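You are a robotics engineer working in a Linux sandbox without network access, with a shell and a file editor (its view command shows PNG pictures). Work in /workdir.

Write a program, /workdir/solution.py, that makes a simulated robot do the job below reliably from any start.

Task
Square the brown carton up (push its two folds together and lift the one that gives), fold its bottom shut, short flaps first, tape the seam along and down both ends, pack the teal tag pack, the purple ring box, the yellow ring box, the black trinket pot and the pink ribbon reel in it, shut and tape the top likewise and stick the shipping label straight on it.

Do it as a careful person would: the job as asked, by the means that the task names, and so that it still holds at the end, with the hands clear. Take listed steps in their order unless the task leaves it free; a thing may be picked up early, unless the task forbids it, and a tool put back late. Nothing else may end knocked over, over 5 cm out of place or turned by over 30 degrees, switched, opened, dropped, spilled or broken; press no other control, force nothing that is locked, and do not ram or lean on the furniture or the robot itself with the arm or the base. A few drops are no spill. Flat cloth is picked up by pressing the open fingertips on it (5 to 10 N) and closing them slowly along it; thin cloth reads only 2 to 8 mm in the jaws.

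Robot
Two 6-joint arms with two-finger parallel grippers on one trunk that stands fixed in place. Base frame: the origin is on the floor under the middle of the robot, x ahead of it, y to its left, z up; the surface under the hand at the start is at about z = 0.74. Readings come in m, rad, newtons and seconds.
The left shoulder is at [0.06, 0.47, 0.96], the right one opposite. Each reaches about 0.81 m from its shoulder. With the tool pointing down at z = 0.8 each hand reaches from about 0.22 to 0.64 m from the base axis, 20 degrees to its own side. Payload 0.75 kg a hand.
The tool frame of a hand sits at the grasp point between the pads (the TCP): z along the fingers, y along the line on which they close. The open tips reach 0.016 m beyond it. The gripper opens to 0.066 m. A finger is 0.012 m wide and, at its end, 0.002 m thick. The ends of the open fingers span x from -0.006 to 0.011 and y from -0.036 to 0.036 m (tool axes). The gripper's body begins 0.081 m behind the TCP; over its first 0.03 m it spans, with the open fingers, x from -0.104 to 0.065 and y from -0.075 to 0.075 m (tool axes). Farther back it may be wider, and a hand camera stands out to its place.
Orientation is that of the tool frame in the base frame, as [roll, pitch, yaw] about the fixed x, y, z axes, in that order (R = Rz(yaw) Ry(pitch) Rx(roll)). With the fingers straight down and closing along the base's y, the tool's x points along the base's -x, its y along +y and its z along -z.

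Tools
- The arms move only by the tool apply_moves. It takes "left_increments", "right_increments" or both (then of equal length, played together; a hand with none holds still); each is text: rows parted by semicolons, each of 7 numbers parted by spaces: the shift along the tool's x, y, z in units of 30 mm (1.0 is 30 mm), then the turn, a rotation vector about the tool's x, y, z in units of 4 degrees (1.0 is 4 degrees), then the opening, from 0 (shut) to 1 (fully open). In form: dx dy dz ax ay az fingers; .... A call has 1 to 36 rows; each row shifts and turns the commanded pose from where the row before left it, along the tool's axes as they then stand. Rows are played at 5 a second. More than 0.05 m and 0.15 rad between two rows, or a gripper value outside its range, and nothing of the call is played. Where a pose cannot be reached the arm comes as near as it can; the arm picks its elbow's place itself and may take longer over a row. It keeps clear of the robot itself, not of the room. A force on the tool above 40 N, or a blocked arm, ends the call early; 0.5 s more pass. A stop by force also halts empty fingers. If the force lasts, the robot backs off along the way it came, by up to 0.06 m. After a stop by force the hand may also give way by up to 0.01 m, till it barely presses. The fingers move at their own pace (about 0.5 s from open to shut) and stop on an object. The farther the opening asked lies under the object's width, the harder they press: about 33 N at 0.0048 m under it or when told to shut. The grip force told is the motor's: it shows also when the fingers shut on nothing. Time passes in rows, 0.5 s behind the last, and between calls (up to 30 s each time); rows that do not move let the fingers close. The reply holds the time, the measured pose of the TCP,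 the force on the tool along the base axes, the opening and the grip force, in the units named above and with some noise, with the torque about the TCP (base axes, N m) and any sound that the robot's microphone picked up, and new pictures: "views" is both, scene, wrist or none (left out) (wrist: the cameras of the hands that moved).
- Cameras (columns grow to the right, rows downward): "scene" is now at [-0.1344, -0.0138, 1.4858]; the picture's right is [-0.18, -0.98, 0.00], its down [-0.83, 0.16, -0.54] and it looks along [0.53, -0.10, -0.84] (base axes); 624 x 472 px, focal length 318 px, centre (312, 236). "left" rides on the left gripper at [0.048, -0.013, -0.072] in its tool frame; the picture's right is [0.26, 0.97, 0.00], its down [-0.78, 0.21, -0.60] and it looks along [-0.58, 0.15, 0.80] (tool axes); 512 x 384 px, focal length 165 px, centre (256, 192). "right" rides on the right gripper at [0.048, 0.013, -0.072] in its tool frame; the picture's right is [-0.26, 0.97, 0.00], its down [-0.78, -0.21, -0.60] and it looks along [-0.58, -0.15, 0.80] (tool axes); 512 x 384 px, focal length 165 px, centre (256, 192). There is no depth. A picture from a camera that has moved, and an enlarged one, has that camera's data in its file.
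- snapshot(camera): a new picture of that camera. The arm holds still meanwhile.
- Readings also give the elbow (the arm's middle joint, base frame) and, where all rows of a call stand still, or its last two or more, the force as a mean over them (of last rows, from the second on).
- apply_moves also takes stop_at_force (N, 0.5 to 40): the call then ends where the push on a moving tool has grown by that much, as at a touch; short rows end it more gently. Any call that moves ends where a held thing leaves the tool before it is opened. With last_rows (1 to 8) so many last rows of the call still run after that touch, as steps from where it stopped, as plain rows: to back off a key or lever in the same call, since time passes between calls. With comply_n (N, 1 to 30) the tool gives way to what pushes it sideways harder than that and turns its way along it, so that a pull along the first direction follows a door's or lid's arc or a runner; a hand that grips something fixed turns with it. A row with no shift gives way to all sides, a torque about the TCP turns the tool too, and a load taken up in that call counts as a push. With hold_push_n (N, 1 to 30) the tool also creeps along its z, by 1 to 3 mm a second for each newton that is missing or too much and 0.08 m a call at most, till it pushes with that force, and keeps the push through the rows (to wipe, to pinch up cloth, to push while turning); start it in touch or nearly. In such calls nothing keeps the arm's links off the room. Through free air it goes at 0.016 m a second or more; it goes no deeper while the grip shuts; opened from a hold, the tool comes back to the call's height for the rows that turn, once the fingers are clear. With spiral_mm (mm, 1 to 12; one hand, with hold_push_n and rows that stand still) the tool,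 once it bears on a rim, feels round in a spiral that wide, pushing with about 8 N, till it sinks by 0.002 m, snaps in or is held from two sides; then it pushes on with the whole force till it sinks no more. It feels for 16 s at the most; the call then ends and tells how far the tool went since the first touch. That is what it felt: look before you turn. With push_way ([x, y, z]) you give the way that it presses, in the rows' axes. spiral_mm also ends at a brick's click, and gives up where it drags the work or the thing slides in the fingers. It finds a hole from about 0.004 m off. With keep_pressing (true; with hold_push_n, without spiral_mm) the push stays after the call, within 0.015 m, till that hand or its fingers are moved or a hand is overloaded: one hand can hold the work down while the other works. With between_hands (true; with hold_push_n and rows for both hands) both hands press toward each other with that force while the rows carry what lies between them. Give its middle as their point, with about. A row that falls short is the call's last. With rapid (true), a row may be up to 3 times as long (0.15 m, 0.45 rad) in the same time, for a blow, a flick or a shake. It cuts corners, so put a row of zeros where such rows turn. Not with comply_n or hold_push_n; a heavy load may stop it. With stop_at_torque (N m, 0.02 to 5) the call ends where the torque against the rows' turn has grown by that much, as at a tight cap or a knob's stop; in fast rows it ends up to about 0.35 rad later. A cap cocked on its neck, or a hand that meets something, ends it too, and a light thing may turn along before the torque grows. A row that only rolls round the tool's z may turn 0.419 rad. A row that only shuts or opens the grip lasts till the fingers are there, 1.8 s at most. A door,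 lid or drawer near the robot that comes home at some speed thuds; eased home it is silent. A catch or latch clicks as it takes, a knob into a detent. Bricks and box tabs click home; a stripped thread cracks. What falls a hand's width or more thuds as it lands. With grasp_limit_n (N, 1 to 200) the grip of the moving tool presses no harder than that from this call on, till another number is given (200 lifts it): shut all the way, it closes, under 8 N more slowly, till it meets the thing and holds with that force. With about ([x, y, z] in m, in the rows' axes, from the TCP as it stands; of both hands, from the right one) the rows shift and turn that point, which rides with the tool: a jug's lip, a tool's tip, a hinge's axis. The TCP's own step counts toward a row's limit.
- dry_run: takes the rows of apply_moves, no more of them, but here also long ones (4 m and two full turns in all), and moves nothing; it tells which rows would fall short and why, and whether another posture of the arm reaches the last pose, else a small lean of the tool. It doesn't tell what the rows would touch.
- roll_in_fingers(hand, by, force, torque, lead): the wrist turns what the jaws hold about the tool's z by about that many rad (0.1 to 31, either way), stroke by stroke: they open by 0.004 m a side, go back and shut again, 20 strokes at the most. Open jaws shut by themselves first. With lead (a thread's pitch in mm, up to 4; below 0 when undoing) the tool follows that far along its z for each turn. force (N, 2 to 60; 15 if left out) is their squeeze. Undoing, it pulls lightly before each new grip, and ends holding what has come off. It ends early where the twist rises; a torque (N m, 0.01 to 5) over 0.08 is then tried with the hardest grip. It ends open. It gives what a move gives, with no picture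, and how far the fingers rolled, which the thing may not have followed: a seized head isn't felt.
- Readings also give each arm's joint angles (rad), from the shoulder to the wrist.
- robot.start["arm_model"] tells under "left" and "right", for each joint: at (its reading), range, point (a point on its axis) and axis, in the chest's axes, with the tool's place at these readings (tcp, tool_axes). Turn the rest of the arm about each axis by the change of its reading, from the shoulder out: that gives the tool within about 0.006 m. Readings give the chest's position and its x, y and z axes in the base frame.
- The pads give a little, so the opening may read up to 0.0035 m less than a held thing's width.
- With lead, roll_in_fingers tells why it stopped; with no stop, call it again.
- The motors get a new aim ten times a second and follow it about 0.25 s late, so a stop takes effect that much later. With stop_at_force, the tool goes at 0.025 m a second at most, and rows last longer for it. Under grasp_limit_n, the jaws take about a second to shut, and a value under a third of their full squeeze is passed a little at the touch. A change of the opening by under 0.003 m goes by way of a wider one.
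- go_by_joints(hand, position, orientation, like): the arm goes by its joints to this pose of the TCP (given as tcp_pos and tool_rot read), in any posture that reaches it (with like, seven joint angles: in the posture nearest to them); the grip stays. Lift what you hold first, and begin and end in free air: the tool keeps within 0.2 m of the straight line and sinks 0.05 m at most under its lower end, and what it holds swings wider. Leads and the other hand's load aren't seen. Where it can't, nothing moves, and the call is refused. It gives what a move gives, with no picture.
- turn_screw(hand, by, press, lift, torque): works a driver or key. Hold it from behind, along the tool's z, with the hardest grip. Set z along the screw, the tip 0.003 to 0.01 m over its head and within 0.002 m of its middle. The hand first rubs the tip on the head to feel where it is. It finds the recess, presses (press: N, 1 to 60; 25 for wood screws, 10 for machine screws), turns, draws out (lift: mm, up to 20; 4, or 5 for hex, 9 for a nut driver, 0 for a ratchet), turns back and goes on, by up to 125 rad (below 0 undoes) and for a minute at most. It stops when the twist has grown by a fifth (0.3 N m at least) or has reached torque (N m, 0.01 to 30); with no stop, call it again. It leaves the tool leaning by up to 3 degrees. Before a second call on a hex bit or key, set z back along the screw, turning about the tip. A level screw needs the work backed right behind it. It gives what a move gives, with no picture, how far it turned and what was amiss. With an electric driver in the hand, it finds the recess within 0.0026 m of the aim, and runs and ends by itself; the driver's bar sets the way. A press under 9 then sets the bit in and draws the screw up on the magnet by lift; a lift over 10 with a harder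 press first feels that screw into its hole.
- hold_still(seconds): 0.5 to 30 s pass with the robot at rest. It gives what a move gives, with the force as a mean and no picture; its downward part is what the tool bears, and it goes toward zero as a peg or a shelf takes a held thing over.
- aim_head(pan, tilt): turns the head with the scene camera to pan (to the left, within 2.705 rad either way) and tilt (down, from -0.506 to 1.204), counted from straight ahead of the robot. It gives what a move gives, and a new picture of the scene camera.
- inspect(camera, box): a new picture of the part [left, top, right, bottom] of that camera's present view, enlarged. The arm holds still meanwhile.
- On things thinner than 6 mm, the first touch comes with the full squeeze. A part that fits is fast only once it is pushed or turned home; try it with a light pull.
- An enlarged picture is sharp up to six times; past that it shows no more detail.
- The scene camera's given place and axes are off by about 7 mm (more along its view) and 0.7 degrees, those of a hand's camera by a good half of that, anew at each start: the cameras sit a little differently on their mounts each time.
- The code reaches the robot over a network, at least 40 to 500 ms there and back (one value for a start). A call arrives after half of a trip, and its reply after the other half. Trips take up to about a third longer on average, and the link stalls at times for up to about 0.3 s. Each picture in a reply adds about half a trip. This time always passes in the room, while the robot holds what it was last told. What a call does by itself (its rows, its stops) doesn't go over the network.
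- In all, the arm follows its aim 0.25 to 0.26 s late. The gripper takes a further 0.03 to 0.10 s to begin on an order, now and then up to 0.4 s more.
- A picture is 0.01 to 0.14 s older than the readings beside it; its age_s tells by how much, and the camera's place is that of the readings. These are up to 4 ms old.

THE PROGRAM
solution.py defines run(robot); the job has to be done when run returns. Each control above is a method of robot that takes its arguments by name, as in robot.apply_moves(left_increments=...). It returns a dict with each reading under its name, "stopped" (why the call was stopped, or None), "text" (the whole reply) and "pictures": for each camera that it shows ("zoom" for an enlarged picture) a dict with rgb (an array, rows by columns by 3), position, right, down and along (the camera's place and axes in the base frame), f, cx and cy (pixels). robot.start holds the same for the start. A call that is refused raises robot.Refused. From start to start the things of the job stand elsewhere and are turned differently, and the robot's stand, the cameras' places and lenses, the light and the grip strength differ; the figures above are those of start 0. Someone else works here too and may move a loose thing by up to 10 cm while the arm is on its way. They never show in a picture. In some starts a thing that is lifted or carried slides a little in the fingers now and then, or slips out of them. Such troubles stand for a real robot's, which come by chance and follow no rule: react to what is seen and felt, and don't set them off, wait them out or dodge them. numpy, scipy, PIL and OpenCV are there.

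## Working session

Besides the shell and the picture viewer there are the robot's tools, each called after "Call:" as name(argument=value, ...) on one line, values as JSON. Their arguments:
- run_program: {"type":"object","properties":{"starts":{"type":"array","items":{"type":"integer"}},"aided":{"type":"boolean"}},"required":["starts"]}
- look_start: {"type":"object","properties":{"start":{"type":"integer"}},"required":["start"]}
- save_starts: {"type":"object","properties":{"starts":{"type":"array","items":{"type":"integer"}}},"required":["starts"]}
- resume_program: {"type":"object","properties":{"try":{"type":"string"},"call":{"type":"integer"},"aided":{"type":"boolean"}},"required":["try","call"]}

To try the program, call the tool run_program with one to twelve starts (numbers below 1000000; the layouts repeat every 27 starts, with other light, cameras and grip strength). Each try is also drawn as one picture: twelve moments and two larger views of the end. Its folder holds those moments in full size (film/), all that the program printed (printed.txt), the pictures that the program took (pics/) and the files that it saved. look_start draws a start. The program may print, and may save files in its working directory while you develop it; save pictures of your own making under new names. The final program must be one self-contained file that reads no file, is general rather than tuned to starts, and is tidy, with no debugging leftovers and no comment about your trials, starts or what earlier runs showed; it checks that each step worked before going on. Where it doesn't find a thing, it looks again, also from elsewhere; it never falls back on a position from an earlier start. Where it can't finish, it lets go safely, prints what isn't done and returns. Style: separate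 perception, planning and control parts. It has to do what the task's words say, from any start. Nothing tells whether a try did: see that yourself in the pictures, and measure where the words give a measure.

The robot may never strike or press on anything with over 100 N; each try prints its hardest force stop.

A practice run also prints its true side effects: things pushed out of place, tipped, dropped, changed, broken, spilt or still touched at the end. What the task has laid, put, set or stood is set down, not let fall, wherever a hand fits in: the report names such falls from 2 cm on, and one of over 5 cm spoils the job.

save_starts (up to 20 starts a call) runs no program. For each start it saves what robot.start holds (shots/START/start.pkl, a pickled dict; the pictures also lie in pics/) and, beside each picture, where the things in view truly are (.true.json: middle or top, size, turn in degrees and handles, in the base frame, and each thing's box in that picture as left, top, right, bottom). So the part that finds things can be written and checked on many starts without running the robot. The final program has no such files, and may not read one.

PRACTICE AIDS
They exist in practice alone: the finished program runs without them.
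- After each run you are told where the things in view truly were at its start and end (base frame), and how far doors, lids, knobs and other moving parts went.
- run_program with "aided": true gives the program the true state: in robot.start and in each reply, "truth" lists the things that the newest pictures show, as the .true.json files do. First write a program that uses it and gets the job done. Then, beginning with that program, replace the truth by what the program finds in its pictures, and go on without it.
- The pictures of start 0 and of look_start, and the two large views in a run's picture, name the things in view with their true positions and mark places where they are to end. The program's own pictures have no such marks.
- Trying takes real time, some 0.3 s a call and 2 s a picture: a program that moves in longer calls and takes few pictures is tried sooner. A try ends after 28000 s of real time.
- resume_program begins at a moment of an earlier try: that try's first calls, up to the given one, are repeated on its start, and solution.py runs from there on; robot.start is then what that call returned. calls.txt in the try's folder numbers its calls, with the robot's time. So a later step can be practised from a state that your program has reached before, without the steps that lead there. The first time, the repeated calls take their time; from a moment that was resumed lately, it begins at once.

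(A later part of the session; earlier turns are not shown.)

```bash
cd /workdir; wc -l src/*; cat src/p_job.py
```

```text
   232 src/a_geom.py
   204 src/b_control.py
   217 src/c_cameras.py
   200 src/d_edges.py
   247 src/e_things.py
   237 src/m_plan.py
   723 src/p_job.py
   124 src/z_dev.py
  2184 total
# ======================================================================================
# The job
# ======================================================================================

def both(pose, hands=HANDS):
    return {hand: pose(hand) for hand in hands}


class Job:
    """Each step looks at the work and says whether it is done; if not, it takes the next action toward that."""

    def __init__(self, robot):
        self.driver = Driver(robot)
        self.eyes = Eyes(self.driver)
        self.carton = Carton('lying', 0.42, -0.12, rad(-90), 2)
        self.goods = {}  # by name, the frames of those that are not yet packed
        self.board = self.label = self.gun = self.places = None
        self.hold = None  # the gun's frame in the right hand's, while it is held
        self.taped = False

    def steps(self):
        packing = [('pack the ' + good.name, lambda good=good: self.pack(good), 8) for good in GOODS]
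        return [('calibrate the cameras', self.calibrate, 3), ('find the things', self.survey, 2),
                ('square the carton up', self.square_up, 12), ('shut and tape the bottom', self.seal, 10),
                ('turn the carton over', self.turn_over, 7), ('open the top', self.open_top, 7), *packing,
                ('shut and tape the top', self.seal, 10), ('stick the label on', self.stick_label, 4)]

    @property
    def closing(self):
        return self.places.closing[self.carton.stance]

    def persist(self, step, rounds):
        for _ in range(rounds):
            try:
                self.mark()  # DEV
                if step():
                    return True
            except Trouble as trouble:
                print('Trying again, as %s.' % trouble)
                self.withdraw()
        return False

    # ---- Getting out of the way, and looking ----

    def park(self, hands=HANDS):
        self.driver.glide(both(lambda hand: PARKED * MIRROR[hand], hands))

    def clear_off(self, hands=HANDS):
        """Draw the hands back along their fingers, lift them over the work and park them."""
        def way(hand):
            arm = self.driver.arms[hand]
            if np.abs(arm.posture - PARKED * MIRROR[hand]).max() < 0.1:
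                return [arm.posture]
            back = arm.model.carried(arm.posture, -0.05 * arm.aim.R[:, 2])
            return [back, arm.model.carried(back, max(0, 1.02 - arm.model.tool(back).p[2]) * Z), PARKED * MIRROR[hand]]

        self.driver.glide(both(way, hands))

    def withdraw(self):
        """Let go of everything and park."""
        for _ in range(3):
            try:
                if self.hold is not None:
                    self.clear_off(['left'])
                    self.put_gun_back()
                for hand, arm in self.driver.arms.items():
                    if arm.opening < 0.03:
                        self.driver.grip(hand, min(OPEN, max(0.035, arm.width + 0.012)))
                return self.clear_off()
            except Trouble as trouble:
                print('Withdrawing again, as %s.' % trouble)

    def views(self, point, radius, hands=HANDS):
        """Pictures of a place: as things stand, then with the free hands out of the way, then from those hands."""
        yield self.eyes.zoom(point, radius)
        if hands:
            self.clear_off(hands)
        yield self.eyes.zoom(point, radius + 0.05)
        for hand in hands:
            self.driver.glide({hand: SURVEY[2 if SIDE[hand] * point[1] < 0.3 else 0] * MIRROR[hand]})
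            picture = self.eyes.look(hand)
            self.park([hand])
            yield picture

    def see(self, thing, centre, reach, hands=HANDS):
        floor = self.floor if isinstance(thing, Good) else lambda point: TABLE
        for picture in self.views(vec(*centre[:2], TABLE + thing.height), reach + 0.06, hands):
            frame, quality = thing.find(picture, centre, reach, floor)
            if quality > 0.4:
                return frame
        raise Trouble('the %s is not to be seen' % thing.name)

    def floor(self, point):
        on_board = self.board is None or np.all(np.abs(self.board.local(point)[:2]) < BOARD_HALF[:2])
        return TABLE + BOARD_HEIGHT * on_board

    def see_carton(self, *others):
        """Look for the carton as it is expected, then farther around and also as the others."""
        expected = self.carton
        found, quality = find_carton(self.eyes.zoom(expected.mouth.p, 0.2), [expected], 0.03, rad(10))
        if quality < 0.48:
            for picture in self.views(expected.walls.p, 0.3):
                found, quality = find_carton(picture, [expected, *others], 0.16, rad(45))
                if quality > 0.4:
                    found, quality = max((found, quality), find_carton(self.eyes.zoom(found.mouth.p, 0.2), [found], 0.01, 0.05),
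                                         key=lambda result: result[1])
                if quality > 0.45:
                    break
            else:
                raise Trouble('the carton is not to be seen')
        self.carton = found
        self.told(found, quality)  # DEV
        return found

    def confirm_carton(self):
        """With the hands about to touch the carton, make sure that it's still where it was seen."""
        now = carton_now(self.eyes.zoom(self.carton.mouth.p, 0.27), self.carton)
        if not now.is_at(self.carton.place, 0.012, 5):
            self.carton = now
            raise Trouble('the carton is no longer where it was seen')

    def calibrate(self):
        self.eyes.aim_head(-0.12, 0.88)
        shots = []
        for posture in SURVEY:
            self.driver.glide(both(lambda hand: posture * MIRROR[hand]))
            self.driver.call('hold_still', seconds=0.5)
            shots += [self.eyes.raw(hand) for hand in HANDS]
        self.park()
        for point, radius in (((0.7, -0.1, 0.87), 0.17), ((0.47, 0.17, 0.77), 0.17), ((0.45, -0.3, 0.76), 0.22)):
            shots.append(self.eyes.raw('scene', self.eyes.box_around(vec(*point), radius)))
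        return self.eyes.learn(shots) < 0.012

    def survey(self):
        self.goods = {good.name: self.see(good, vec(0.42, 0.16, 0), 0.18) for good in GOODS}
        middle = np.mean([frame.p for frame in self.goods.values()], 0)
        for picture in self.views(middle, 0.2):
            board, quality = fit_rigid(Edges(picture), BOARD, level(*middle[:2], 0), 0.05, math.pi / 2)
            if quality > 0.45:
                self.board, self.places = board, Places(board)
                self.label = self.see(LABEL, vec(0.62, 0.15, 0), 0.16)
                self.gun = self.see(GUN, vec(0.5, -0.5, 0), 0.2)
                return True
        raise Trouble('the board is not to be seen')

    # ---- Squaring the carton up ----

    def square_up(self):
        other = Carton('upended', *self.places.shearing.p[:2], 0, 35) if self.carton.stance == 'lying' else \
            Carton('lying', 0, 0, 0, 30).at(self.places.flat)
        carton = self.see_carton(other)
        if carton.stance == 'upended':
            if abs(carton.shear - 90) < 7:
                return True
            self.pinch()
            self.shear()
        elif carton.shear > 23 and carton.is_at(self.places.flat.shifted(0.04 * X), 0.06, 20):
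            self.stand_up()
            self.see_carton()
            self.pinch(['left'])
            self.shear()
        elif carton.shear > 9 and carton.is_at(self.places.flat, 0.05, 20):
            self.squeeze()
        elif not carton.is_at(self.places.flat, 0.02, 8) or not self.eyes.calibration.touches:
            self.drag()
        elif carton.far > -12:
            self.bend_flap()
        else:
            self.lift_fold()
        return False

    def drag(self):
        """Slide the flat carton to the work place under the finger tips; their height on it refines the calibration."""
        d, start, goal = self.driver, self.carton.place, self.places.flat
        leans = drag_leans(start, goal)
        if 'right' not in leans:
            raise Trouble('the carton is out of reach')
        if 'left' not in leans:
            goal = start.shifted(goal.at(DRAG_SPOTS['left']) - start.at(DRAG_SPOTS['left']))

        def tips(sheet, up=0.0):
            return both(lambda hand: drag_pose(sheet, hand, leans[hand], up), leans)

        d.glide({hand: [tips(start, 0.12)[hand], tips(start, 0.04)[hand]] for hand in leans}, opening=SHUT)
        self.confirm_carton()
        press = both(lambda hand: -9 * Z)
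        d.go(tips(start, 0.012), speed=0.08)
        d.move(tips(start), speed=0.05)
        d.move(tips(start), push=press)
        d.move(tips(goal), push=press, speed=0.05, rest=1)
        self.show('dragged', leans)  # DEV
        touches = both(lambda hand: (d.arms[hand].read_joints, lowest_spot(d.arms[hand].pose.R), goal.at(DRAG_SPOTS[hand])[2]), leans)
        print('  touch', {h: round(1000 * (d.arms[h].pose.at(t[1])[2] - t[2]), 1) for h, t in touches.items()}, leans)  # DEV
        d.go(tips(goal, 0.05))
        self.carton = self.carton.at(goal)
        if self.carton.shear < 7:
            self.eyes.calibration.touches.update(touches)
            self.eyes.refit()

    def slip_under(self, scoop, outer, inner, heights):
        """Feel with the right hand's lower finger for the gap under an edge, going from one radius to the other."""
        d, way = self.driver, unit(scoop(inner, 0).p - scoop(outer, 0).p)
        for up in heights:
            for radius in (outer + 0.005, outer):
                d.go({'right': scoop(radius, up)}, speed=0.04, rest=1)
            self.show('before %s' % up, ['right'])  # DEV
            d.move({'right': scoop(inner, up)}, speed=0.025, rest=1)
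            self.show('under', ['right'])  # DEV
            if (d.right.aim.p - d.right.pose.p) @ way < 0.004:
                return
        raise Trouble('the finger does not get under the edge')

    def bend_flap(self):
        """Bend the upper left flap up, so that the one under it can be held down."""
        d, sheet = self.driver, self.carton.place
        d.glide({'left': wall_pin(sheet, -0.09, 0.13), 'right': flap_scoop(sheet, 0.09, up=0.1, x=0.05)}, opening={'left': 0.04, 'right': OPEN})
        d.go({'left': wall_pin(sheet, -0.025, 0.04), 'right': flap_scoop(sheet, 0.09, up=0.054)})
        self.confirm_carton()
        d.go({'left': wall_pin(sheet, -0.025, 0.016), 'right': flap_scoop(sheet, 0.09, up=0.014)}, speed=0.08)
        d.move({'left': wall_pin(sheet, -0.025, 0)}, speed=0.05)
        d.move({'left': wall_pin(sheet, -0.025, 0)}, push={'left': -14 * Z})
        self.slip_under(lambda radius, up: flap_scoop(sheet, radius, up=up), 0.08, 0.064, (0, 0.0015, -0.0015, 0.003))
        d.move({'right': [flap_scoop(sheet, 0.06, angle) for angle in (8, 25, 45, 60)]}, speed=0.05, rest=5)
        d.move({'right': [flap_scoop(sheet, 0.06, 45), flap_scoop(sheet, 0.065, 25), flap_scoop(sheet, 0.1, 10)]}, speed=0.05)
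        d.go({'left': wall_pin(sheet, -0.04, 0.11), 'right': flap_scoop(sheet, 0.095, up=0.1, x=0.2)})
        self.carton = self.carton.but(far=-20)

    def lift_fold(self):
        """Hold the lower layer down and lift the right fold, which gives, out of the dead flat."""
        d, sheet = self.driver, self.carton.place
        d.glide({'left': [flap_pin(sheet, -0.135, 0.12), flap_pin(sheet, -0.135, 0.05)],
                 'right': [fold_scoop(sheet, 0.16, up=0.12), fold_scoop(sheet, 0.162, up=0.05)]},
                opening={'left': SHUT, 'right': OPEN})
        self.confirm_carton()
        d.go({'left': flap_pin(sheet, -0.135, 0.012), 'right': fold_scoop(sheet, 0.162, up=0.012)}, speed=0.06)
        d.go({'left': flap_pin(sheet, -0.128, 0.004), 'right': fold_scoop(sheet, 0.162, up=0.004)}, speed=0.04)
        d.move({'left': [flap_pin(sheet, -0.11, 0.004), flap_pin(sheet, -0.11, 0)]}, speed=0.04)
        d.move({'left': flap_pin(sheet, -0.11, 0)}, push={'left': -16 * Z})
        self.slip_under(lambda radius, up: fold_scoop(sheet, radius, up=up), 0.157, 0.142, (0, -0.0015, 0.0015))
        d.move({'right': [fold_scoop(sheet, 0.137, angle) for angle in (5, 20, 35, 50, 35, 20)]}, speed=0.05)
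        d.move({'right': [fold_scoop(sheet, 0.14, 8), fold_scoop(sheet, 0.17, up=0.027, lean=35)]}, speed=0.06)
        d.go({'left': [flap_pin(sheet, -0.14, 0.012), flap_pin(sheet, -0.14, 0.1)], 'right': fold_scoop(sheet, 0.19, up=0.09, lean=10)})
        self.carton = self.carton.but(shear=16)

    def squeeze(self):
        """Push the two folds together until the carton is square, and let it spring back."""
        d, sheet, rest = self.driver, self.carton.place, self.carton.shear
        pushes = {'left': left_fold_push, 'right': right_fold_push}

        def push(hand, shear):
            return pushes[hand](sheet.shifted(np.interp(shear, (30, 60), (0, 1)) * self.places.slide), shear)

        d.glide({'left': [left_fold_push(sheet, rest, 0.013, 0.12), left_fold_push(sheet, rest, 0.013, 0.05)],
                 'right': [right_fold_push(sheet, rest, 0.015).shifted(up * Z) for up in (0.09, 0.05)]}, opening={'left': SHUT, 'right': 0.044})
        self.confirm_carton()
        d.go({'left': left_fold_push(sheet, rest, 0.01, 0.001), 'right': right_fold_push(sheet, rest, 0.012)}, speed=0.05)
        for force, shears in ((3, [rest]), (5, [rest + 5, 30, 45]), (2, [60, 75, 84] + [84] * 8 + [75, 60, 45]), (0, [30])):
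            d.move(both(lambda hand: [push(hand, shear) for shear in shears]),
                   speed=0.06, push=both(lambda hand: SIDE[hand] * force * sheet.R[:, 0]))
        aside = right_fold_push(sheet, 30, 0.02)
        d.go({'left': [left_fold_push(sheet, 30, 0.01, 0.008), left_fold_push(sheet, 30, 0.015, 0.15)], 'right': [aside, aside.shifted(0.08 * Z)]})
        self.carton = self.carton.but(shear=31)

    def stand_up(self):
        """Take the lying carton by its upper long flap and stand it on its top flaps. The hand keeps its hold."""
        d, carton = self.driver, self.carton
        grip = flap_grip(carton, 'right', 0, 33).shifted(0.002 * Z)
        before = grip.shifted(0.004 * Z - 0.037 * carton.place.R[:, 1])
        d.glide({'left': PARKED * MIRROR['left'], 'right': before.shifted(0.07 * Z)}, opening=0.05)
        self.confirm_carton()
        d.go({'right': before})
        d.go({'right': grip}, speed=0.05)
        spot = carton.mouth.local(grip.p)
        d.move({'right': [(Pose(tipped(carton, tilt).at(spot), grip.R), opening)
                          for tilt, opening in ((4, 0.03), (9, 0.016), (14, 0.007), (16, SHUT))]}, speed=0.08, rest=2)
        self.check_pinch(['right'])
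        held = carton.mouth.inv() @ flap_grip(carton, 'right', 3)
        path = [mouth @ held for mouth in raising(carton, self.places.shearing)]
        d.move({'right': path}, speed=0.1)
        self.carton = Carton('upended', 0, 0, 0, carton.shear + 4, far=carton.far).at(self.places.shearing)
< truncated lines 290-435 >
...utside['right'][1]})
        close('right', 12)
        self.carton = self.carton.but(right=90)
        d.go({'left': [long_flap_push(mouth, 'left', 70), long_flap_push(mouth, 'left', 45), long_flap_push(mouth, 'left', 35, up=0.035),
                       long_flap_push(mouth, 'left', 35, up=0.035).shifted(-0.07 * X)]})
        d.glide({'left': d.left.nearest(straddle(mouth, 0.07))})
        d.move({'left': straddle(mouth, 0)}, speed=0.06)
        d.move({'left': straddle(mouth, 0)}, push={'left': -22 * Z})
        d.go({'right': long_flap_push(mouth, 'right', 90, 0.05, 0.06)})
        self.park(['right'])
        carton, quality = find_carton(self.eyes.zoom(mouth.p, 0.17), [self.carton], 0.03, rad(12))
        self.told(carton, quality)  # DEV
        if quality < 0.4 or min(carton.left, carton.right) < 78:
            raise Trouble('the long flaps are not seen to be shut')
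        self.carton = carton

    def gun_posture(self):
        grip = self.gun @ GUN_LYING @ GUN_GRIP
        postures = [q for q in ARMS['right'].postures(grip) if ARMS['right'].margin(q) > 0]
        if not postures:
            raise Trouble('the tape gun is out of reach')
        return min(postures, key=lambda q: abs(q[3]))

    def take_gun(self):
        """Pick the gun up by its handle, with the wrist stiff as it's nearly straight, and see how it sits in the hand."""
        d, model = self.driver, ARMS['right']
        self.gun = self.see(GUN, self.gun.p, 0.12, ['right'])
        for _ in range(4):
            q = self.gun_posture()
            d.glide({'right': [model.carried(q, vec(-0.02, 0, 0.13)), model.carried(q, vec(-0.01, 0, 0.05))]}, opening=OPEN)
            now, quality = GUN.find(self.eyes.look('right'), self.gun.p, 0.12)
            if quality < 0.4 or now.gap(self.gun)[0] < 0.012 and now.gap(self.gun)[1] < rad(8):
                d.glide({'right': q}, speed=0.06)
                if 0.018 < d.grip('right', SHUT) < 0.027:
                    break
                d.grip('right', OPEN)
            self.clear_off(['right'])
            self.gun = self.see(GUN, self.gun.p, 0.12, ['right'])
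        else:
            raise Trouble('the tape gun cannot be gripped')
        self.hold = GUN_HELD.inv()
        d.right.carry(GUN_WEIGHT, self.hold.at(GUN_CENTRE), self.hold.p)
        d.glide({'right': [model.carried(q, 0.05 * Z), model.carried(q, 0.15 * Z)]}, speed=0.08)
        shown = gun_pose(self.carton.place, 0.03, 0.23, 15).shifted(-0.2 * Y)
        d.glide({'right': shown @ self.hold.inv()})
        hold, quality = gun_in_hand(self.eyes.zoom(shown.at(-0.1, 0.03, 0), 0.2), d.right.pose, self.hold)
        self.told_gun(hold, quality)  # DEV
        if quality < 0.3 or not 0.018 < d.right.width < 0.027:
            raise Trouble('the tape gun does not sit right in the hand')
        self.hold = hold

    def roll(self, x, z, lean, press=(0, 0), speed=0.03, **options):
        """Take the gun's roller to (x, z) from the mouth, pressing along these two. Says whether tape was drawn off."""
        d, mouth = self.driver, self.carton.mouth
        d.move({'right': gun_pose(mouth, x, z, lean) @ self.hold.inv()}, speed=speed,
               push={'right': mouth.R @ vec(press[0], 0, press[1])}, **options)
        self.told_roll(x, z, lean, press)  # DEV
        return 'rip' in d.heard

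    def stroke(self, start, end, press):
        """Lay tape from one (x, z, lean) to the next; where none is heard to come, go over it again, pressing harder."""
        for more in (1, 1.25, 1.5):
            force = more * np.array(press)
            if more > 1:
                self.roll(*start, force)
            if self.roll(*end, force):
                return
        raise Trouble('the tape does not stick')

    def tape(self):
        """Lay one strip up the far wall, along the seam and down the near wall, and cut it there."""
        d, mouth, top, wall = self.driver, self.carton.mouth, TAPE_TOP, TAPE_WALL
        d.go({'right': [(gun_pose(mouth, 0.15, 0.05, 5) @ self.hold.inv()).shifted(-0.1 * Y), gun_pose(mouth, 0.15, 0.03, 2) @ self.hold.inv()]})
        d.go({'right': gun_pose(mouth, 0.14, -0.05, 0) @ self.hold.inv()}, speed=0.06)
        self.roll(wall, -0.05, 0)
        self.roll(wall, -0.05, 0, (-6.5, 0), rest=2)
        self.stroke((wall, -0.05, 0), (wall, -0.03, 0), (-6.5, 0))
        self.stroke((wall, -0.03, 0), (wall, -0.004, 0), (-6.5, 0))
        for spot in ((wall + 0.003, 0, 0), (wall + 0.001, top + 0.01, 2), (0.095, top + 0.01, 2)):
            self.roll(*spot)
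        self.roll(0.095, top, 2, (0, -8), rest=1)
        self.roll(0.112, top, 2, (0, -8))
        self.tape_seam()
        self.roll(-0.135, 0.008, 52, (-2, -4))
        self.roll(-0.13, -0.003, 57)
        self.roll(-wall, -0.003, 57, (6, 0))
        self.stroke((-wall, -0.003, 57), (-wall, -0.025, 57), (6, -1))
        self.roll(-wall, -0.048, 57, (6, -1))
        for lean in (48, 42, 37, 33):
            self.roll(-wall, -0.048, lean, (4, 0))
            if 'snap' in d.heard:
                break
        self.roll(-0.15, -0.05, 45)
        self.roll(-0.165, -0.03, 52)
        d.go({'right': (gun_pose(mouth, -0.165, -0.01, 55) @ self.hold.inv()).shifted(-0.08 * Y)}, speed=0.05)
        self.taped = True
        self.clear_off(['left'])

    def tape_seam(self):
        """Draw the roller along the top, the left hand making way and then holding the carton from behind it."""
        d, mouth = self.driver, self.carton.mouth
        turning = leaning_spot(mouth, self.hold)
        print('  turning', turning)  # DEV
        last = (0.112, TAPE_TOP, 2)
        stops = [x for x in (0.085, 0.058, 0.03, 0.005, -0.02, -0.045, -0.07, -0.098) if abs(x - turning) > 0.012]
        holder = 'straddle'
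        for x in sorted([*stops, turning], reverse=True):
            if holder == 'straddle' and x < 0.02:
                d.go({'left': [straddle(mouth, 0.05), straddle(mouth, 0.07).shifted(vec(-0.03, 0.12, 0))]})
                holder = None
            if holder is None and last[0] < -0.03:
                d.glide({'left': d.left.nearest(top_pin(mouth, 0.07).shifted(0.05 * Y))})
                d.go({'left': top_pin(mouth, 0.02)})
                d.move({'left': top_pin(mouth, 0)}, speed=0.04, push={'left': -20 * Z})
                holder = 'pin'
            lean = np.interp(x, (turning, 0.112), (20, 2)) if x >= turning else max(45, 55 - 150 * (turning - x))
            self.stroke(last, (x, TAPE_TOP, lean), (-2, -8))
            last = (x, TAPE_TOP, lean)
            if x == turning:
                last = (x, TAPE_TOP, 55)
                self.roll(*last, (0, -7))
        self.roll(-0.125, TAPE_TOP, 49, (-2, -8))

    def put_gun_back(self):
        d, model = self.driver, ARMS['right']
        if d.right.width > 0.015:
            aside = (gun_pose(self.carton.place, -0.12, 0.245, 52) @ self.hold.inv()).p - 0.15 * Y
            risen = model.carried(d.right.posture, max(0, aside[2] - d.right.aim.p[2]) * Z)
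            q = self.gun_posture()
            d.glide({'right': [risen, model.carried(risen, min(0, aside[1] - d.right.aim.p[1]) * Y),
                               model.carried(q, 0.17 * Z), model.carried(q, 0.04 * Z)]})
            d.glide({'right': model.carried(q, 0.001 * Z)}, speed=0.04)
        self.hold = None
        d.right.carry()
        d.grip('right', 0.05)
        self.clear_off(['right'])

    # ---- Turning the carton over and packing it ----

    def turn_over(self):
        shut = self.carton.but(left=90, near=90, right=90, far=90)
        stances = [shut.but(stance='upended'), shut.but(stance='on end'), Carton('upright', shut.x, shut.y, shut.yaw)]
        carton = self.see_carton(*(other for other in stances if other.stance != shut.stance))
        if carton.stance == 'upright':
            return True
        if carton.stance == 'upended':
            self.flip(stances[1], 0 * Z, -50, 60, 0.06)
        else:
            self.flip(stances[2], vec(-0.025, 0, 0.03), -65, 52, 0.03)
        return False

    def flip(self, goal, spot, pitch, lean, lift):
        """Clasp the carton at a spot off its middle, lift it and pitch it away by a quarter turn, to stand as the goal."""
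        d, goal = self.driver, goal.at(self.places.closing[goal.stance])
        start, end = (Pose(carton.walls.p, carton.place.R) for carton in (self.carton, goal))

        def hands(frame, angle, gap=0.0):
            return both(lambda hand: clasp(frame @ Pose(turn(Y, rad(angle)) @ spot), hand, pitch + angle, gap, lean))

        def aloft(angle):
            between = start.toward(end, angle / 90)
            return Pose((*between.p[:2], start.p[2] + lift), between.R)

        beside = hands(start, 0, 0.04)
        swing = [hands(aloft(angle), angle) for angle in range(15, 91, 15)]
        d.glide(both(lambda hand: [ARMS[hand].start_for([beside[hand].shifted(up * (Z + 0.5 * SIDE[hand] * Y)), *(poses[hand] for poses in swing)])
                                   for up in (0.1, 0)]), opening=OPEN)
        self.confirm_carton()
        press = both(lambda hand: -7 * SIDE[hand] * start.R[:, 1])
        d.go(hands(start, 0, 0.012))
        d.move(hands(start, 0), speed=0.04)
        d.move(hands(start, 0), push=press, rest=1)
        d.move(hands(aloft(0), 0), push=press, speed=0.08)
        d.move(both(lambda hand: [poses[hand] for poses in swing]), push=press)
        self.carton = goal
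        d.move(hands(end.shifted(0.002 * Z), 90), push=press, speed=0.06, rest=1)
        d.go(hands(end, 90, 0.03), speed=0.08)
        d.go({hand: pose.shifted(0.12 * Z) for hand, pose in hands(end, 90, 0.05).items()})
        self.clear_off()

    def open_top(self):
        carton = self.see_carton()
        if max(carton.near, carton.far) > -15 and carton.is_at(self.closing, 0.025, 8):
            self.spread_short_flaps()
        elif max(carton.near, carton.far) > -15:
            self.pinch()
            self.set_down(self.closing, 0.006)
        elif max(carton.left, carton.right) > -38:
            self.pinch()
            self.splay(self.places.packing, left=106)
            self.clear_off()
        else:
            return True
        return False

    def spread_short_flaps(self):
        d, mouth = self.driver, self.carton.mouth.shifted(-0.002 * Z)

        def push(hand, angle, out=0.0, up=0.0):
            return short_flap_push(mouth, hand, angle, -1, 24, out, up)

        d.glide(both(lambda hand: push(hand, 0, -0.017, 0.065)), opening=SHUT)
        self.confirm_carton()
        d.go(both(lambda hand: push(hand, 0, -0.017)))
        d.move(both(lambda hand: [push(hand, angle) for angle in (0, -20, -40, -60, -75)]), speed=0.08, rest=5)
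        d.move(both(lambda hand: [push(hand, angle) for angle in (-55, -35, -15)]), speed=0.08)
        d.go(both(lambda hand: push(hand, 0, up=0.075)))
        self.carton = self.carton.but(near=-28, far=-32)

    def pack(self, good):
        """The right hand packs; what it cannot take from where it stands, the left hand sets before it."""
        frame = self.goods[good.name] = self.see(good, self.goods[good.name].p, 0.13)
        carton = self.see_carton()
        if not carton.is_at(self.places.packing, 0.03, 10):
            self.pinch()
            self.set_down(self.places.packing, 0.006)
            self.clear_off()
            return False
        others = [other.body.placed(self.goods[other.name]) for other in GOODS if other is not good and other.name in self.goods]
        obstacles = sum(others, BASE_PLATE + FEEDER.placed(self.label) + carton.figure)
        lean = math.copysign(15, SLOTS[good.name][1])
        pick = best_pick('right', good, frame, {lean: way_into(carton, good, lean)}, obstacles)
        if pick:
            return self.put_in(good, *pick)
        for relay in self.places.relays:
            if relay.gap(frame)[0] > 0.02 and obstacles.distance(good.body.placed(relay).lines[:, 0]) > 0.015:
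                ways = {lean: [over(nip(relay, good, lean), distance) for distance in (0.09, 0.02, 0)] for lean in (-17, -25, -38, -50)}
                pick = best_pick('left', good, frame, ways, obstacles)
                if pick:
                    self.hand_on(good, *pick)
                    self.goods[good.name] = relay
                    return False
        raise Trouble('no hand can get at the %s' % good.name)

    def take(self, hand, good, grip, then):
        """Grip the good, after a last look from just over it, and draw it up."""
        d, model, frame = self.driver, ARMS[hand], self.goods[good.name]
        q = model.start_for([over(grip, 0.09), grip, *then])
        d.glide({hand: [model.carried(q, 0.08 * Z), q]}, opening=good.opening)
        d.go({hand: over(grip, 0.05)})
        now, quality = good.find(self.eyes.look(hand), frame.p, 0.03, self.floor)
        if quality < 0.35 or now.gap(frame)[0] > 0.01:
            raise Trouble('the %s is no longer where it was seen' % good.name)
        d.go({hand: grip}, speed=0.06)
        d.grip(hand, SHUT)
        self.check_grip(hand, good)
        d.go({hand: over(grip, 0.09)})
        self.check_grip(hand, good)

    def check_grip(self, hand, good):
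        if not -0.007 < self.driver.arms[hand].width - good.width < 0.003:
            raise Trouble('the %s is not in the fingers' % good.name)

    def hand_on(self, good, grip, way):
        d = self.driver
        self.take('left', good, grip, way)
        d.go({'left': way[:2]})
        d.move({'left': way[2]}, speed=0.05)
        d.grip('left', OPEN)
        d.go({'left': way[0]})
        self.clear_off(['left'])

    def put_in(self, good, grip, way):
        d, model = self.driver, ARMS['right']
        self.take('right', good, grip, [])
        d.glide({'right': [model.carried(d.right.posture, (way[0].p[2] - d.right.aim.p[2]) * Z), model.start_for(way)]})
        self.check_grip('right', good)
        d.go({'right': way[1]})
        d.move({'right': way[2:]}, speed=0.05)
        self.show('set', ['right'])  # DEV
        self.goods[good.name] = self.carton.place
        d.grip('right', d.right.width + 0.009)
        d.go({'right': way[1]})
        slot = self.carton.place.at(*SLOTS[good.name][:2], 0)
        inside, quality = good.find(self.eyes.look('right'), slot, 0.02, lambda point: TABLE + 0.008)
        d.go({'right': way[0]})
        self.park(['right'])
        if quality < 0.35:
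            raise Trouble('the %s is not seen in the carton' % good.name)
        del self.goods[good.name]
        return True

    # ---- The label ----

    def stick_label(self):
        return True


def run(robot):
    job = Job(robot)
    steps = job.steps()
    for k, (name, step, rounds) in enumerate(steps):
        if not job.persist(step, rounds):
            print('Not done: %s.' % '; '.join(name for name, _, _ in steps[k:]))
            break
    else:
        print('The carton is packed, taped and labelled.')
    job.withdraw()
```

```bash
cd /workdir; sed -n 285,440p src/p_job.py
```

```text
        d, carton = self.driver, self.carton
        rests = both(lambda hand: -getattr(carton, hand))

        def way(hand, lean):
            grip = flap_grip(carton, hand, rests[hand] + 4, lean)
            out = carton.mouth.R @ vec(0, SIDE[hand] * sin(rests[hand]), cos(rests[hand]))
            return [grip.shifted(0.06 * out + 0.04 * Z + 0.04 * SIDE[hand] * Y), grip.shifted(0.055 * out), grip.shifted(0.04 * out), grip]

        def least_lean(hand):
            leans = max(28, rests[hand] + 3) + vec(0, 8, 16, 24)
            return next((lean for lean in leans if ARMS[hand].reaches(way(hand, lean))), leans[-1])

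        leans = both(least_lean)
        ways = both(lambda hand: way(hand, leans[hand]), hands)
        d.glide({hand: poses[:2] for hand, poses in ways.items()}, opening=0.05)
        self.confirm_carton()
        d.go({hand: poses[2] for hand, poses in ways.items()})
        d.go({hand: poses[3] for hand, poses in ways.items()}, speed=0.06)

        def closing(hand):
            splays = np.interp((0.4, 0.68, 0.92, 1), (0, 1), (rests[hand], leans[hand] - 3))
            if hand not in hands:
                return [flap_grip(carton, hand, splay) for splay in splays]
            return [(flap_grip(carton, hand, splay, leans[hand]), opening) for splay, opening in zip(splays, (0.03, 0.015, 0.006, SHUT))]

        d.move(both(closing), rest=2)
        self.check_pinch(HANDS)
        self.carton = carton.but(left=3 - leans['left'], right=3 - leans['right'])

    def check_pinch(self, hands):
        print('  pinch', [round(self.driver.arms[hand].width * 1000, 1) for hand in hands])  # DEV
        if not all(0.0008 < self.driver.arms[hand].width < 0.008 for hand in hands):
            raise Trouble('a flap is not in the fingers')

    def shape(self, *stages, up=0.004, **options):
        """With both long flaps pinched, take the carton through the given stages, a little off the table."""
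        self.driver.move(both(lambda hand: [flap_grip(stage, hand, -getattr(stage, hand)).shifted(up * Z) for stage in stages]), **options)
        self.carton = stages[-1]

    def shear(self):
        """Shear the pinched carton well past square, as it springs back, and bring it to the closing place."""
        carton = self.carton.but(left=-25, right=-25).at(self.places.shearing)
        peak = 152 if carton.shear < 90 else 70
        self.shape(*(carton.but(shear=shear) for shear in np.linspace(carton.shear, peak, 8)), speed=0.05, rest=12)
        self.shape(*(carton.but(shear=shear) for shear in np.linspace(peak, 90, 5)), speed=0.05)
        self.splay(self.closing)

    def splay(self, place, left=72, right=102):
        """Bend the pinched long flaps outward, so that they stay out of the way, and leave the carton at the place."""
        start, up = self.carton, 0.09 if self.carton.stance == 'upright' else 0.004
        self.shape(start, up=up, speed=0.08)
        self.shape(start.at(self.closing), up=up, speed=0.06)
        self.shape(*(self.carton.but(left=start.left - share * (left + start.left), right=start.right - share * (right + start.right))
                     for share in np.linspace(0.2, 1, 5)), up=up, rest=12)
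        eased = self.carton.but(left=-0.53 * left - 2, right=-0.53 * right - 4)
        self.shape(eased.but(left=(eased.left - left) / 2, right=(eased.right - right) / 2), eased, up=up)
        self.set_down(place, min(up, 0.03))

    def set_down(self, place, up):
        """Carry the pinched carton to the place and let go."""
        d, carton = self.driver, self.carton.at(place)
        self.shape(carton, up=up, speed=0.1)
        self.shape(carton, up=0.001, speed=0.06)
        d.move(both(lambda hand: (d.arms[hand].aim, 0.04)), rest=2)
        d.go(both(lambda hand: d.arms[hand].aim.backed(0.06)))

    # ---- Shutting and taping ----

    def seal(self):
        carton = self.see_carton()
        if self.taped and min(carton.left, carton.right) > 80:
            self.taped = False
            shares = tape_cover(self.eyes.zoom(carton.walls.p, 0.13), carton.mouth)
            print('  cover', shares)  # DEV
            if min(shares) > 0.9:
                return True
            print('The tape has gaps; taping again.')
        if max(carton.left, carton.right) < 20:
            if carton.left > -15 or carton.right > -35:
                self.pinch()
                self.splay(self.closing)
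                return False
            if not carton.is_at(self.closing, 0.025, 8):
                self.pinch()
                self.set_down(self.closing, 0.006)
                return False
            if min(carton.near, carton.far) < 52:
                self.crease_short_flaps()
                return False
        self.fold()
        self.take_gun()
        self.tape()
        self.put_gun_back()
        return False

    def crease_short_flaps(self):
        """Fold the short flaps far in, so that they stay half shut."""
        d, mouth = self.driver, self.carton.mouth
        starts = {'left': min(0, self.carton.near), 'right': min(0, self.carton.far)}

        def push(hand, angle, out=0.0, up=0.0):
            return short_flap_push(mouth, hand, angle, 1, np.interp(angle, (0, 60, 135), (32, 23, 15)), out, up)

        d.glide(both(lambda hand: [push(hand, starts[hand], 0.028, 0.05).shifted(back * (Z + SIDE[hand] * Y)) for back in (0.05, 0)]), opening=SHUT)
        self.confirm_carton()
        d.go(both(lambda hand: push(hand, starts[hand], 0.028)))
        d.move(both(lambda hand: [push(hand, angle) for angle in (starts[hand], 0, 20, 40, 60, 80, 100, 115, 127)]), speed=0.08, rest=15)
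        d.move(both(lambda hand: [push(hand, angle) for angle in (105, 85, 65, 45)]), speed=0.08)
        d.go(both(lambda hand: push(hand, 20, up=0.055)))
        self.carton = self.carton.but(near=62, far=62)

    def fold(self):
        """Shut the short flaps, then the long ones, and leave the left hand holding them down."""
        d, carton, mouth = self.driver, self.carton, self.carton.mouth
        starts = both(lambda hand: min(55, getattr(carton, hand) - 12))
        outside = both(lambda hand: [long_flap_push(mouth, hand, starts[hand], 0.04, 0.09), long_flap_push(mouth, hand, starts[hand], 0.03)])

        def close(hand, force):
            d.move({hand: [long_flap_push(mouth, hand, angle) for angle in np.linspace(starts[hand], 82, 8)]}, speed=0.06)
            d.move({hand: long_flap_push(mouth, hand, 90)}, speed=0.06, push={hand: -force * Z})
            self.show('closed', [hand])  # DEV
            if d.arms[hand].lag > 0.015:
                raise Trouble('the %s flap does not go down' % hand)

        if carton.left < 35:
            d.glide({'left': outside['left'], 'right': [wedge(mouth, 0.11), wedge(mouth, 0.06)]}, opening=OPEN)
            self.confirm_carton()
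            d.go({'left': outside['left'][1], 'right': wedge(mouth, 0.035)})
            d.move({'right': (wedge(mouth, -0.003), 0.06)}, speed=0.04)
            for up, opening in ((-0.005, 0.06), (-0.016, 0.053), (-0.028, 0.047)):
                d.move({'right': (wedge(mouth, up), opening)}, speed=0.03, rest=1, push={'right': -8 * Z})
            self.show('wedged', ['right'])  # DEV
            close('left', 14)
            d.grip('right', 0.02)
            d.go({'right': wedge(mouth, 0.1)})
        else:
            d.glide({'left': outside['left']}, opening=OPEN)
            self.confirm_carton()
            close('left', 14)
        self.carton = carton.but(left=90, near=95, far=95)
        d.glide({'right': outside['right']}, opening=OPEN)
        d.go({'right': outside['right'][1]})
        close('right', 12)
        self.carton = self.carton.but(right=90)
        d.go({'left': [long_flap_push(mouth, 'left', 70), long_flap_push(mouth, 'left', 45), long_flap_push(mouth, 'left', 35, up=0.035),
                       long_flap_push(mouth, 'left', 35, up=0.035).shifted(-0.07 * X)]})
        d.glide({'left': d.left.nearest(straddle(mouth, 0.07))})
        d.move({'left': straddle(mouth, 0)}, speed=0.06)
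        d.move({'left': straddle(mouth, 0)}, push={'left': -22 * Z})
        d.go({'right': long_flap_push(mouth, 'right', 90, 0.05, 0.06)})
        self.park(['right'])
        carton, quality = find_carton(self.eyes.zoom(mouth.p, 0.17), [self.carton], 0.03, rad(12))
        self.told(carton, quality)  # DEV
        if quality < 0.4 or min(carton.left, carton.right) < 78:
            raise Trouble('the long flaps are not seen to be shut')
        self.carton = carton
```

```bash
cd /workdir; cat src/m_plan.py; cat exp/e23.py
```

```text
# ======================================================================================
# Planning: where the hands have to be (angles in degrees)
# ======================================================================================

SIDE = {'left': 1, 'right': -1}
TIP = 0.016  # from the TCP to the finger tips
MIRROR = {'right': vec(1, 1, 1, 1, 1, 1), 'left': vec(-1, 1, 1, -1, 1, -1)}
PARKED = vec(-0.25, -0.70, 2.25, 0, 1.5, -0.25)
SURVEY = [vec(0.70, 0.30, 1.55, 0.0, 1.05, 0.15), vec(0.90, 0.35, 1.60, -0.83, 1.40, -0.05),
          vec(1.28, 0.08, 1.95, -0.80, 1.35, 0.72), vec(1.33, -0.10, 2.10, -0.90, 1.12, 2.30),
          vec(0.55, -0.22, 2.36, -0.80, 0.45, 0.90), vec(-0.07, -0.62, 2.44, 0.78, 1.10, -0.30)]


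def leaning(lean, toward, roll):
    """Tool axes with the fingers leaning from straight down toward a bearing; unrolled, they close in that plane."""
    way = heading(rad(toward))
    fingers = way * sin(lean) - Z * cos(lean)
    return tool_axes(fingers, turn(fingers, rad(roll)) @ (way * cos(lean) + Z * sin(lean)))


def tip_at(point, axes, x=0.0025, y=0.0):
    """The tool pose that puts the spot (x, y) of the finger tips at the point."""
    return Pose(point - axes @ vec(x, y, TIP), axes)


def lowest_at(point, axes, opening=SHUT):
    """The tool pose that puts the lowest edge of the finger tips at the point."""
    return Pose(point - axes @ lowest_spot(axes, opening), axes)


def lowest_spot(axes, opening=SHUT):
    corners = np.array([(x, side * (opening / 2 + 0.002), TIP) for x in (-0.006, 0.008) for side in (-1, 1)])
    heights = corners @ axes[2]
    return corners[heights < heights.min() + 0.001].mean(0)


class Places:
    """Where the work is done: clear of the board on the left, yet in reach of the left hand."""

    def __init__(self, board):
        edge = min(board.at(BOARD_HALF * (a, b, 0))[1] for a in (-1, 1) for b in (-1, 1))
        self.flat = level(0.445, min(-0.06, edge - 0.145), rad(-90))
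        self.slide = vec(np.clip(edge - 0.035, -0.05, 0), min(0, edge - 0.205 - self.flat.p[1]), 0)  # gives the left hand room to lean over
        self.closing = {stance: level(x, min(-0.10, edge - 0.097), 0) for stance, x in (('upended', 0.365), ('on end', 0.375), ('upright', 0.385))}
        self.shearing = self.closing['upended'].shifted(0.045 * X)
        self.relays = [level(x, min(-0.02, edge - 0.05), 0) for x in (0.32, 0.39)]
        self.packing = level(0.365, self.relays[0].p[1] - 0.237, 0)


# ---- The lying carton. `sheet` is its place: x toward the right fold, y toward the top flaps. ----

DRAG_SPOTS = {'left': vec(-0.06, 0, 0.0085), 'right': vec(0.11, 0, 0.012)}  # on its upper face


def drag_pose(sheet, hand, lean, up=0.0):
    return lowest_at(sheet.at(DRAG_SPOTS[hand]) + up * Z, leaning(lean, -60 * SIDE[hand], -90 * (hand == 'left')))


def drag_leans(start, goal):
    """For each hand that can drag the carton from the start to the goal, the least lean with which it can."""
    leans = {}
    for hand, options in (('left', (28, 36, 44)), ('right', (15, 25, 35))):
        for lean in reversed(options):
            if ARMS[hand].reaches([drag_pose(sheet, hand, lean, up) for sheet in (start, goal) for up in (0.12, 0)]):
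                leans[hand] = lean
    return leans


def wall_pin(sheet, x, up):
    """The left hand on the upper left wall."""
    return sheet @ lowest_at(vec(x, 0.008, 0.009 + up), leaning(48, 25, -90), 0.04)


def flap_scoop(sheet, radius, angle=0, up=0.0, x=0.015):
    """The right hand's lower finger under the upper left flap, on an arc about its crease."""
    return sheet @ tip_at(vec(x, -0.045 - radius * cos(angle), 0.006 + radius * sin(angle) + up), leaning(45, 102, 0), y=-OPEN / 2)


def flap_pin(sheet, y, up):
    """The left hand on the lower flap, under the bent one."""
    return sheet @ lowest_at(vec(-0.04, y, 0.003 + up), leaning(40, 60, -90))


def fold_scoop(sheet, radius, angle=0, up=0.0, lean=None):
    """The right hand's lower finger under the right fold, on an arc about the crease that it hinges on."""
    axes = leaning(min(55, 32 + angle / 2) if lean is None else lean, 180, 0)
    return sheet @ tip_at(vec(0.11 + radius * cos(angle), -0.04, 0.003 + radius * sin(angle) + up), axes, y=-OPEN / 2)


def left_fold_push(sheet, shear, gap=0.0, up=0.0):
    """The left hand's shut fingers against the left fold, leaning away as the wall comes up."""
    share = np.interp(shear, (30, 60), (0, 1))
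    return sheet @ lowest_at(vec(-0.112 - gap, -0.015, 0.002 + up), turn(X, rad(12 - 10 * share)) @ leaning(14 + 21 * share, 0, -90))


def right_fold_push(sheet, shear, gap=0.0):
    """The right hand's fingers against the right fold, reaching a little below it."""
    axes = leaning(max(0, 10 - shear / 6), 180, 90)
    fold = vec(0.113 + 2 * HALF_WIDTH * cos(shear) + gap, -0.015, 0.005 + 2 * HALF_WIDTH * sin(shear))
    return sheet @ Pose(fold - axes @ vec(0.0144, 0, -0.002), axes)


def tipped(carton, tilt):
    """The mouth of the lying carton when it's tilted up about its far edge."""
    return carton.mouth.turned(carton.place.R[:, 0], -rad(tilt), carton.place.at(0, 0.12, 0))


def raising(carton, place):
    """The mouth's frames on the way from lying to standing at the place."""
    frames, start = [], carton.walls.p
    for share in np.linspace(0.2, 1, 5):
        mouth = tipped(carton, 15 + 75 * share).turned(Z, wrap(place.yaw - carton.walls.yaw) * math.sin(1.2 * share) / math.sin(1.2))
        middle = start + (place.p - start) * vec(share, share ** 3, 0) - 0.02 * math.sin(math.pi * share) * Y
        frames.append(mouth.shifted((middle - mouth.at(-MOUTH.p)) * (1, 1, 0) + 0.008 * Z))
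    return frames


# ---- The standing carton. `mouth` is its frame amid the upper creases. ----

def flap_grip(carton, hand, splay, lean=None):
    """The hand pinching its side's long flap, which is splayed outward; the fingers lean as much or as given."""
    side = SIDE[hand]
    slant, along = (0, 0) if hand == 'right' else (0, -0.04) if carton.stance == 'upright' else (18, -0.02)
    flap, back = (vec(0, side * sin(angle), cos(angle)) for angle in (splay, splay if lean is None else lean))
    crease = side * (HALF_WIDTH * heading(rad(carton.shear)) + CARD / 2 * Y) + along * X
    return carton.mouth @ Pose(crease + 0.046 * flap, tool_axes(X * sin(slant) - back * cos(slant), np.cross(back, X)))


def short_flap_push(mouth, hand, angle, face, lean, out=0.0, up=0.0):
    """Shut finger tips on the near (left hand) or the far short flap; face is 1 for its outside, -1 for its inside."""
    end = -SIDE[hand]
    spot = vec(end * (0.111 + out - 0.055 * sin(angle) + face * 0.005 * cos(angle)), 0,
               up + 0.055 * cos(angle) + face * 0.005 * sin(angle))
    return mouth @ tip_at(spot, tool_axes(vec(0, end * sin(lean), -cos(lean)), -end * X), x=0.001)


def long_flap_push(mouth, hand, angle, out=0.0, up=0.0):
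    """Open finger tips on the outside of the hand's long flap."""
    side = SIDE[hand]
    spot = vec(0, side * (0.0755 + out - 0.058 * sin(angle) + 0.004 * cos(angle)), up + 0.058 * cos(angle) + 0.004 * sin(angle))
    return mouth @ tip_at(spot, leaning(np.interp(angle, (55, 90), (70, 52)), -90 * side, -90), x=0.004)


def wedge(mouth, up):
    """The right hand between the edges of the short flaps, in the half that the left flap doesn't cover."""
    return mouth @ tip_at(vec(0, -0.035, up), leaning(10, 90, 90))


def straddle(mouth, up):
    """The left hand with a finger on each long flap, near the robot's end."""
    return mouth @ lowest_at(vec(-0.075, 0, 0.005 + up), leaning(45, -45, -90), OPEN)


def top_pin(mouth, up):
    """The left hand on the left flap, beside the tape."""
    return mouth @ lowest_at(vec(0.05, 0.045, 0.004 + up), leaning(58, -90, -90), OPEN)


def clasp(middle, hand, pitch, gap=0.0, lean=60):
    """Open finger tips on a long wall, turned about the line through both hands."""
    side = SIDE[hand]
    return middle @ tip_at(side * (0.0785 + gap) * Y, leaning(lean, -90 * side, -90), x=0.008).turned(Y, rad(pitch), 0 * Z)


# ---- The tape gun ----

GUN_GRIP = Pose((-0.183, 0.033, -0.007), tool_axes(vec(cos(58), 0, -sin(58)), Y))
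GUN_HELD = Pose((-0.182, 0.033, -0.005), tool_axes(vec(cos(55.3), 0, -sin(55.3)), Y))  # the grip once the gun hangs in it
GUN_WEIGHT, GUN_CENTRE = 5.0, vec(-0.125, 0.045, 0)
TAPE_TOP, TAPE_WALL = 0.0155, 0.1245  # where the roller's axis runs, from the mouth


def gun_pose(mouth, x, z, lean):
    """The gun over the seam with its roller at (x, z), its handle leaning from upright toward the robot."""
    forward, axis = vec(sin(lean), 0, -cos(lean)), -Y
    return mouth @ Pose((x, 0, z), np.column_stack([forward, np.cross(axis, forward), axis]))


def leaning_spot(mouth, hold):
    """Where on the seam the gun can be leant back by bending the wrist straight through, with no swing of its rolls."""
    def least_bend(x):
        postures = [ARMS['right'].solve(gun_pose(mouth, x, TAPE_TOP, lean) @ hold.inv()) for lean in range(20, 56)]
        return min(1 if q is None else abs(q[4]) for q in postures)

    return min(np.arange(-0.09, 0.031, 0.005), key=least_bend)


# ---- The goods ----

# In the carton: x, y, and the tilt toward the end wall that keeps the gripper's body inside.
SLOTS = {'teal tag pack': (0.0, 0.027, 0), 'purple ring box': (-0.058, 0.038, 9), 'yellow ring box': (-0.054, -0.041, 6),
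         'black trinket pot': (0.058, 0.038, 9), 'pink ribbon reel': (0.042, -0.042, 4)}
BASE_PLATE = Figure.block(vec(-0.3, -1, 0.5), vec(0.178, 1, 0.833))


def hand_outline(opening):
    """Points on the fingers, the rail and the two cameras, in the tool's frame."""
    fingers = [(x * (0.008 + 0.021 * t), side * (opening / 2 + thick * (0.002 + 0.024 * t)), TIP - 0.068 * t)
               for t in np.linspace(0, 1, 8) for x in (-1, 0, 1) for side in (-1, 1) for thick in (0, 1)]
    blocks = (((-0.025, 0.025), (-0.076, 0.076), (-0.1, -0.075)), ((-0.12, -0.07), (-0.021, 0.021), (-0.135, -0.093)),
              ((0.04, 0.062), (-0.022, 0.022), (-0.097, -0.072)))
    lattices = [np.meshgrid(*(np.linspace(low, high, 2 + int((high - low) / 0.014)) for low, high in block)) for block in blocks]
    return np.concatenate([fingers, *(np.stack(lattice, -1).reshape(-1, 3) for lattice in lattices)])


def nip(frame, good, lean):
    """The hand on a good, leaning toward the frame's y, with the big camera on the upper side."""
    return frame @ tip_at((good.height - 0.016) * Z, leaning(abs(lean), math.copysign(90, lean), -90), x=0.001)


def over(grip, distance):
    """Where the hand comes from for a grip: from straight above, or along its fingers if they lean much."""
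    return grip.backed(distance) if grip.R[2, 2] > -cos(20) else grip.shifted(distance * Z)


def best_pick(hand, good, frame, ways, obstacles):
    """The roomiest grip on the good from which the hand can go on by one of {lean: poses}: (grip, poses), or None."""
    outline, options = hand_outline(good.opening), []
    for lean, way in ways.items():
        for angle in good.turns if ARMS[hand].reaches(way) else []:
            grip = nip(frame.turned(Z, rad(angle)), good, lean)
            poses = [over(grip, distance) for distance in (0.09, 0.06, 0.04, 0.02, 0)]
            points = np.concatenate([pose.at(outline) for pose in poses])
            room = min(obstacles.distance(points), points[:, 2].min() - TABLE + 0.005) if ARMS[hand].reaches(poses) else 0
            if room > 0.003:
                options.append((min(room, 0.014) - 0.0001 * abs(lean) - 0.002 * grip.gap(way[-1])[1], grip, way))
    return max(options, key=lambda option: option[0])[1:] if options else None


def way_into(carton, good, lean):
    """The right hand's poses from over the carton down to the good's slot in it."""
    x, y, tilt = SLOTS[good.name]
    slot = carton.place @ Pose((x, y, 0.011 + 0.025 * sin(tilt)), turn(Y, -np.sign(x) * rad(tilt)))
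    rise = carton.place.R @ vec(-0.2 * np.sign(x), -0.08 * np.sign(y), 1)
    return [nip(slot, good, lean).shifted(up * rise) for up in (0.18, 0.06, 0.03, 0)]


def run(robot):
    d,eyes,st=begin(robot)
    C=trueflat(); u,v=C.R[:,0],C.R[:,1]
    def L(uu,vv,h): return lowtip(C.at(uu,vv,h),axes(40,-30,-90,v))
    def R(uu,h,tau=32,vv=-0.04): return tip(C.at(uu,vv,h),*axes(tau,90,0,v),y=-0.033)
    def where(): return C.local(d.right.pose.at(0.0025,-0.033,0.016))
    d.left.opening=0; d.right.opening=0.066
    print(chk('left',[L(-0.04,-0.11,0.004)]),chk('right',[R(0.27,0.003),R(0.11,0.14,55)]))
    d.glide({'left':[L(-0.04,-0.135,0.12),L(-0.04,-0.135,0.05)],'right':[R(0.27,0.12),R(0.272,0.05)]})
    d.go({'left':L(-0.04,-0.135,0.015),'right':R(0.272,0.015)},speed=0.06)
    d.go({'left':L(-0.04,-0.128,0.007),'right':R(0.272,0.003)},speed=0.04); print(where())
    d.move({'left':[L(-0.04,-0.11,0.007),L(-0.04,-0.11,0.003)]},speed=0.04); d.move({'left':L(-0.04,-0.11,0.003)},push={'left':-16*Z}); show(d,'pin',['left'])
    d.move({'right':R(0.255,0.003)},speed=0.04); show(d,'in',['right']); print(where())
    checkpoint(d,eyes,'inC',C=C)
    def arc(t,r=0.145): return R(0.11+r*math.cos(rad(t)),0.003+r*math.sin(rad(t)),min(55,32+t/2))
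    def step(tag,P,**k):
        d.move({'right':P},speed=0.05,**k); print(tag,A('left wall'),A('left bottom flap'),A('front bottom flap'),where(),d.right.force,[(T('brown carton') or {}).get(k) for k in ('centre','yaw','tilt')])
    for t in (5,10,20,30): step(t,arc(t))
    step('back',[arc(20),arc(10),arc(3)])
    step('deep',arc(3,0.135))
    for t in (20,35,50): step(t,arc(t,0.135))
    eyes.zoom(C.at(0.05,-0.05,0.05),0.22); show(d,'look')
    checkpoint(d,eyes,'up',C=C)
    step('back',[arc(35,0.135),arc(20,0.135),arc(8,0.135)])
```

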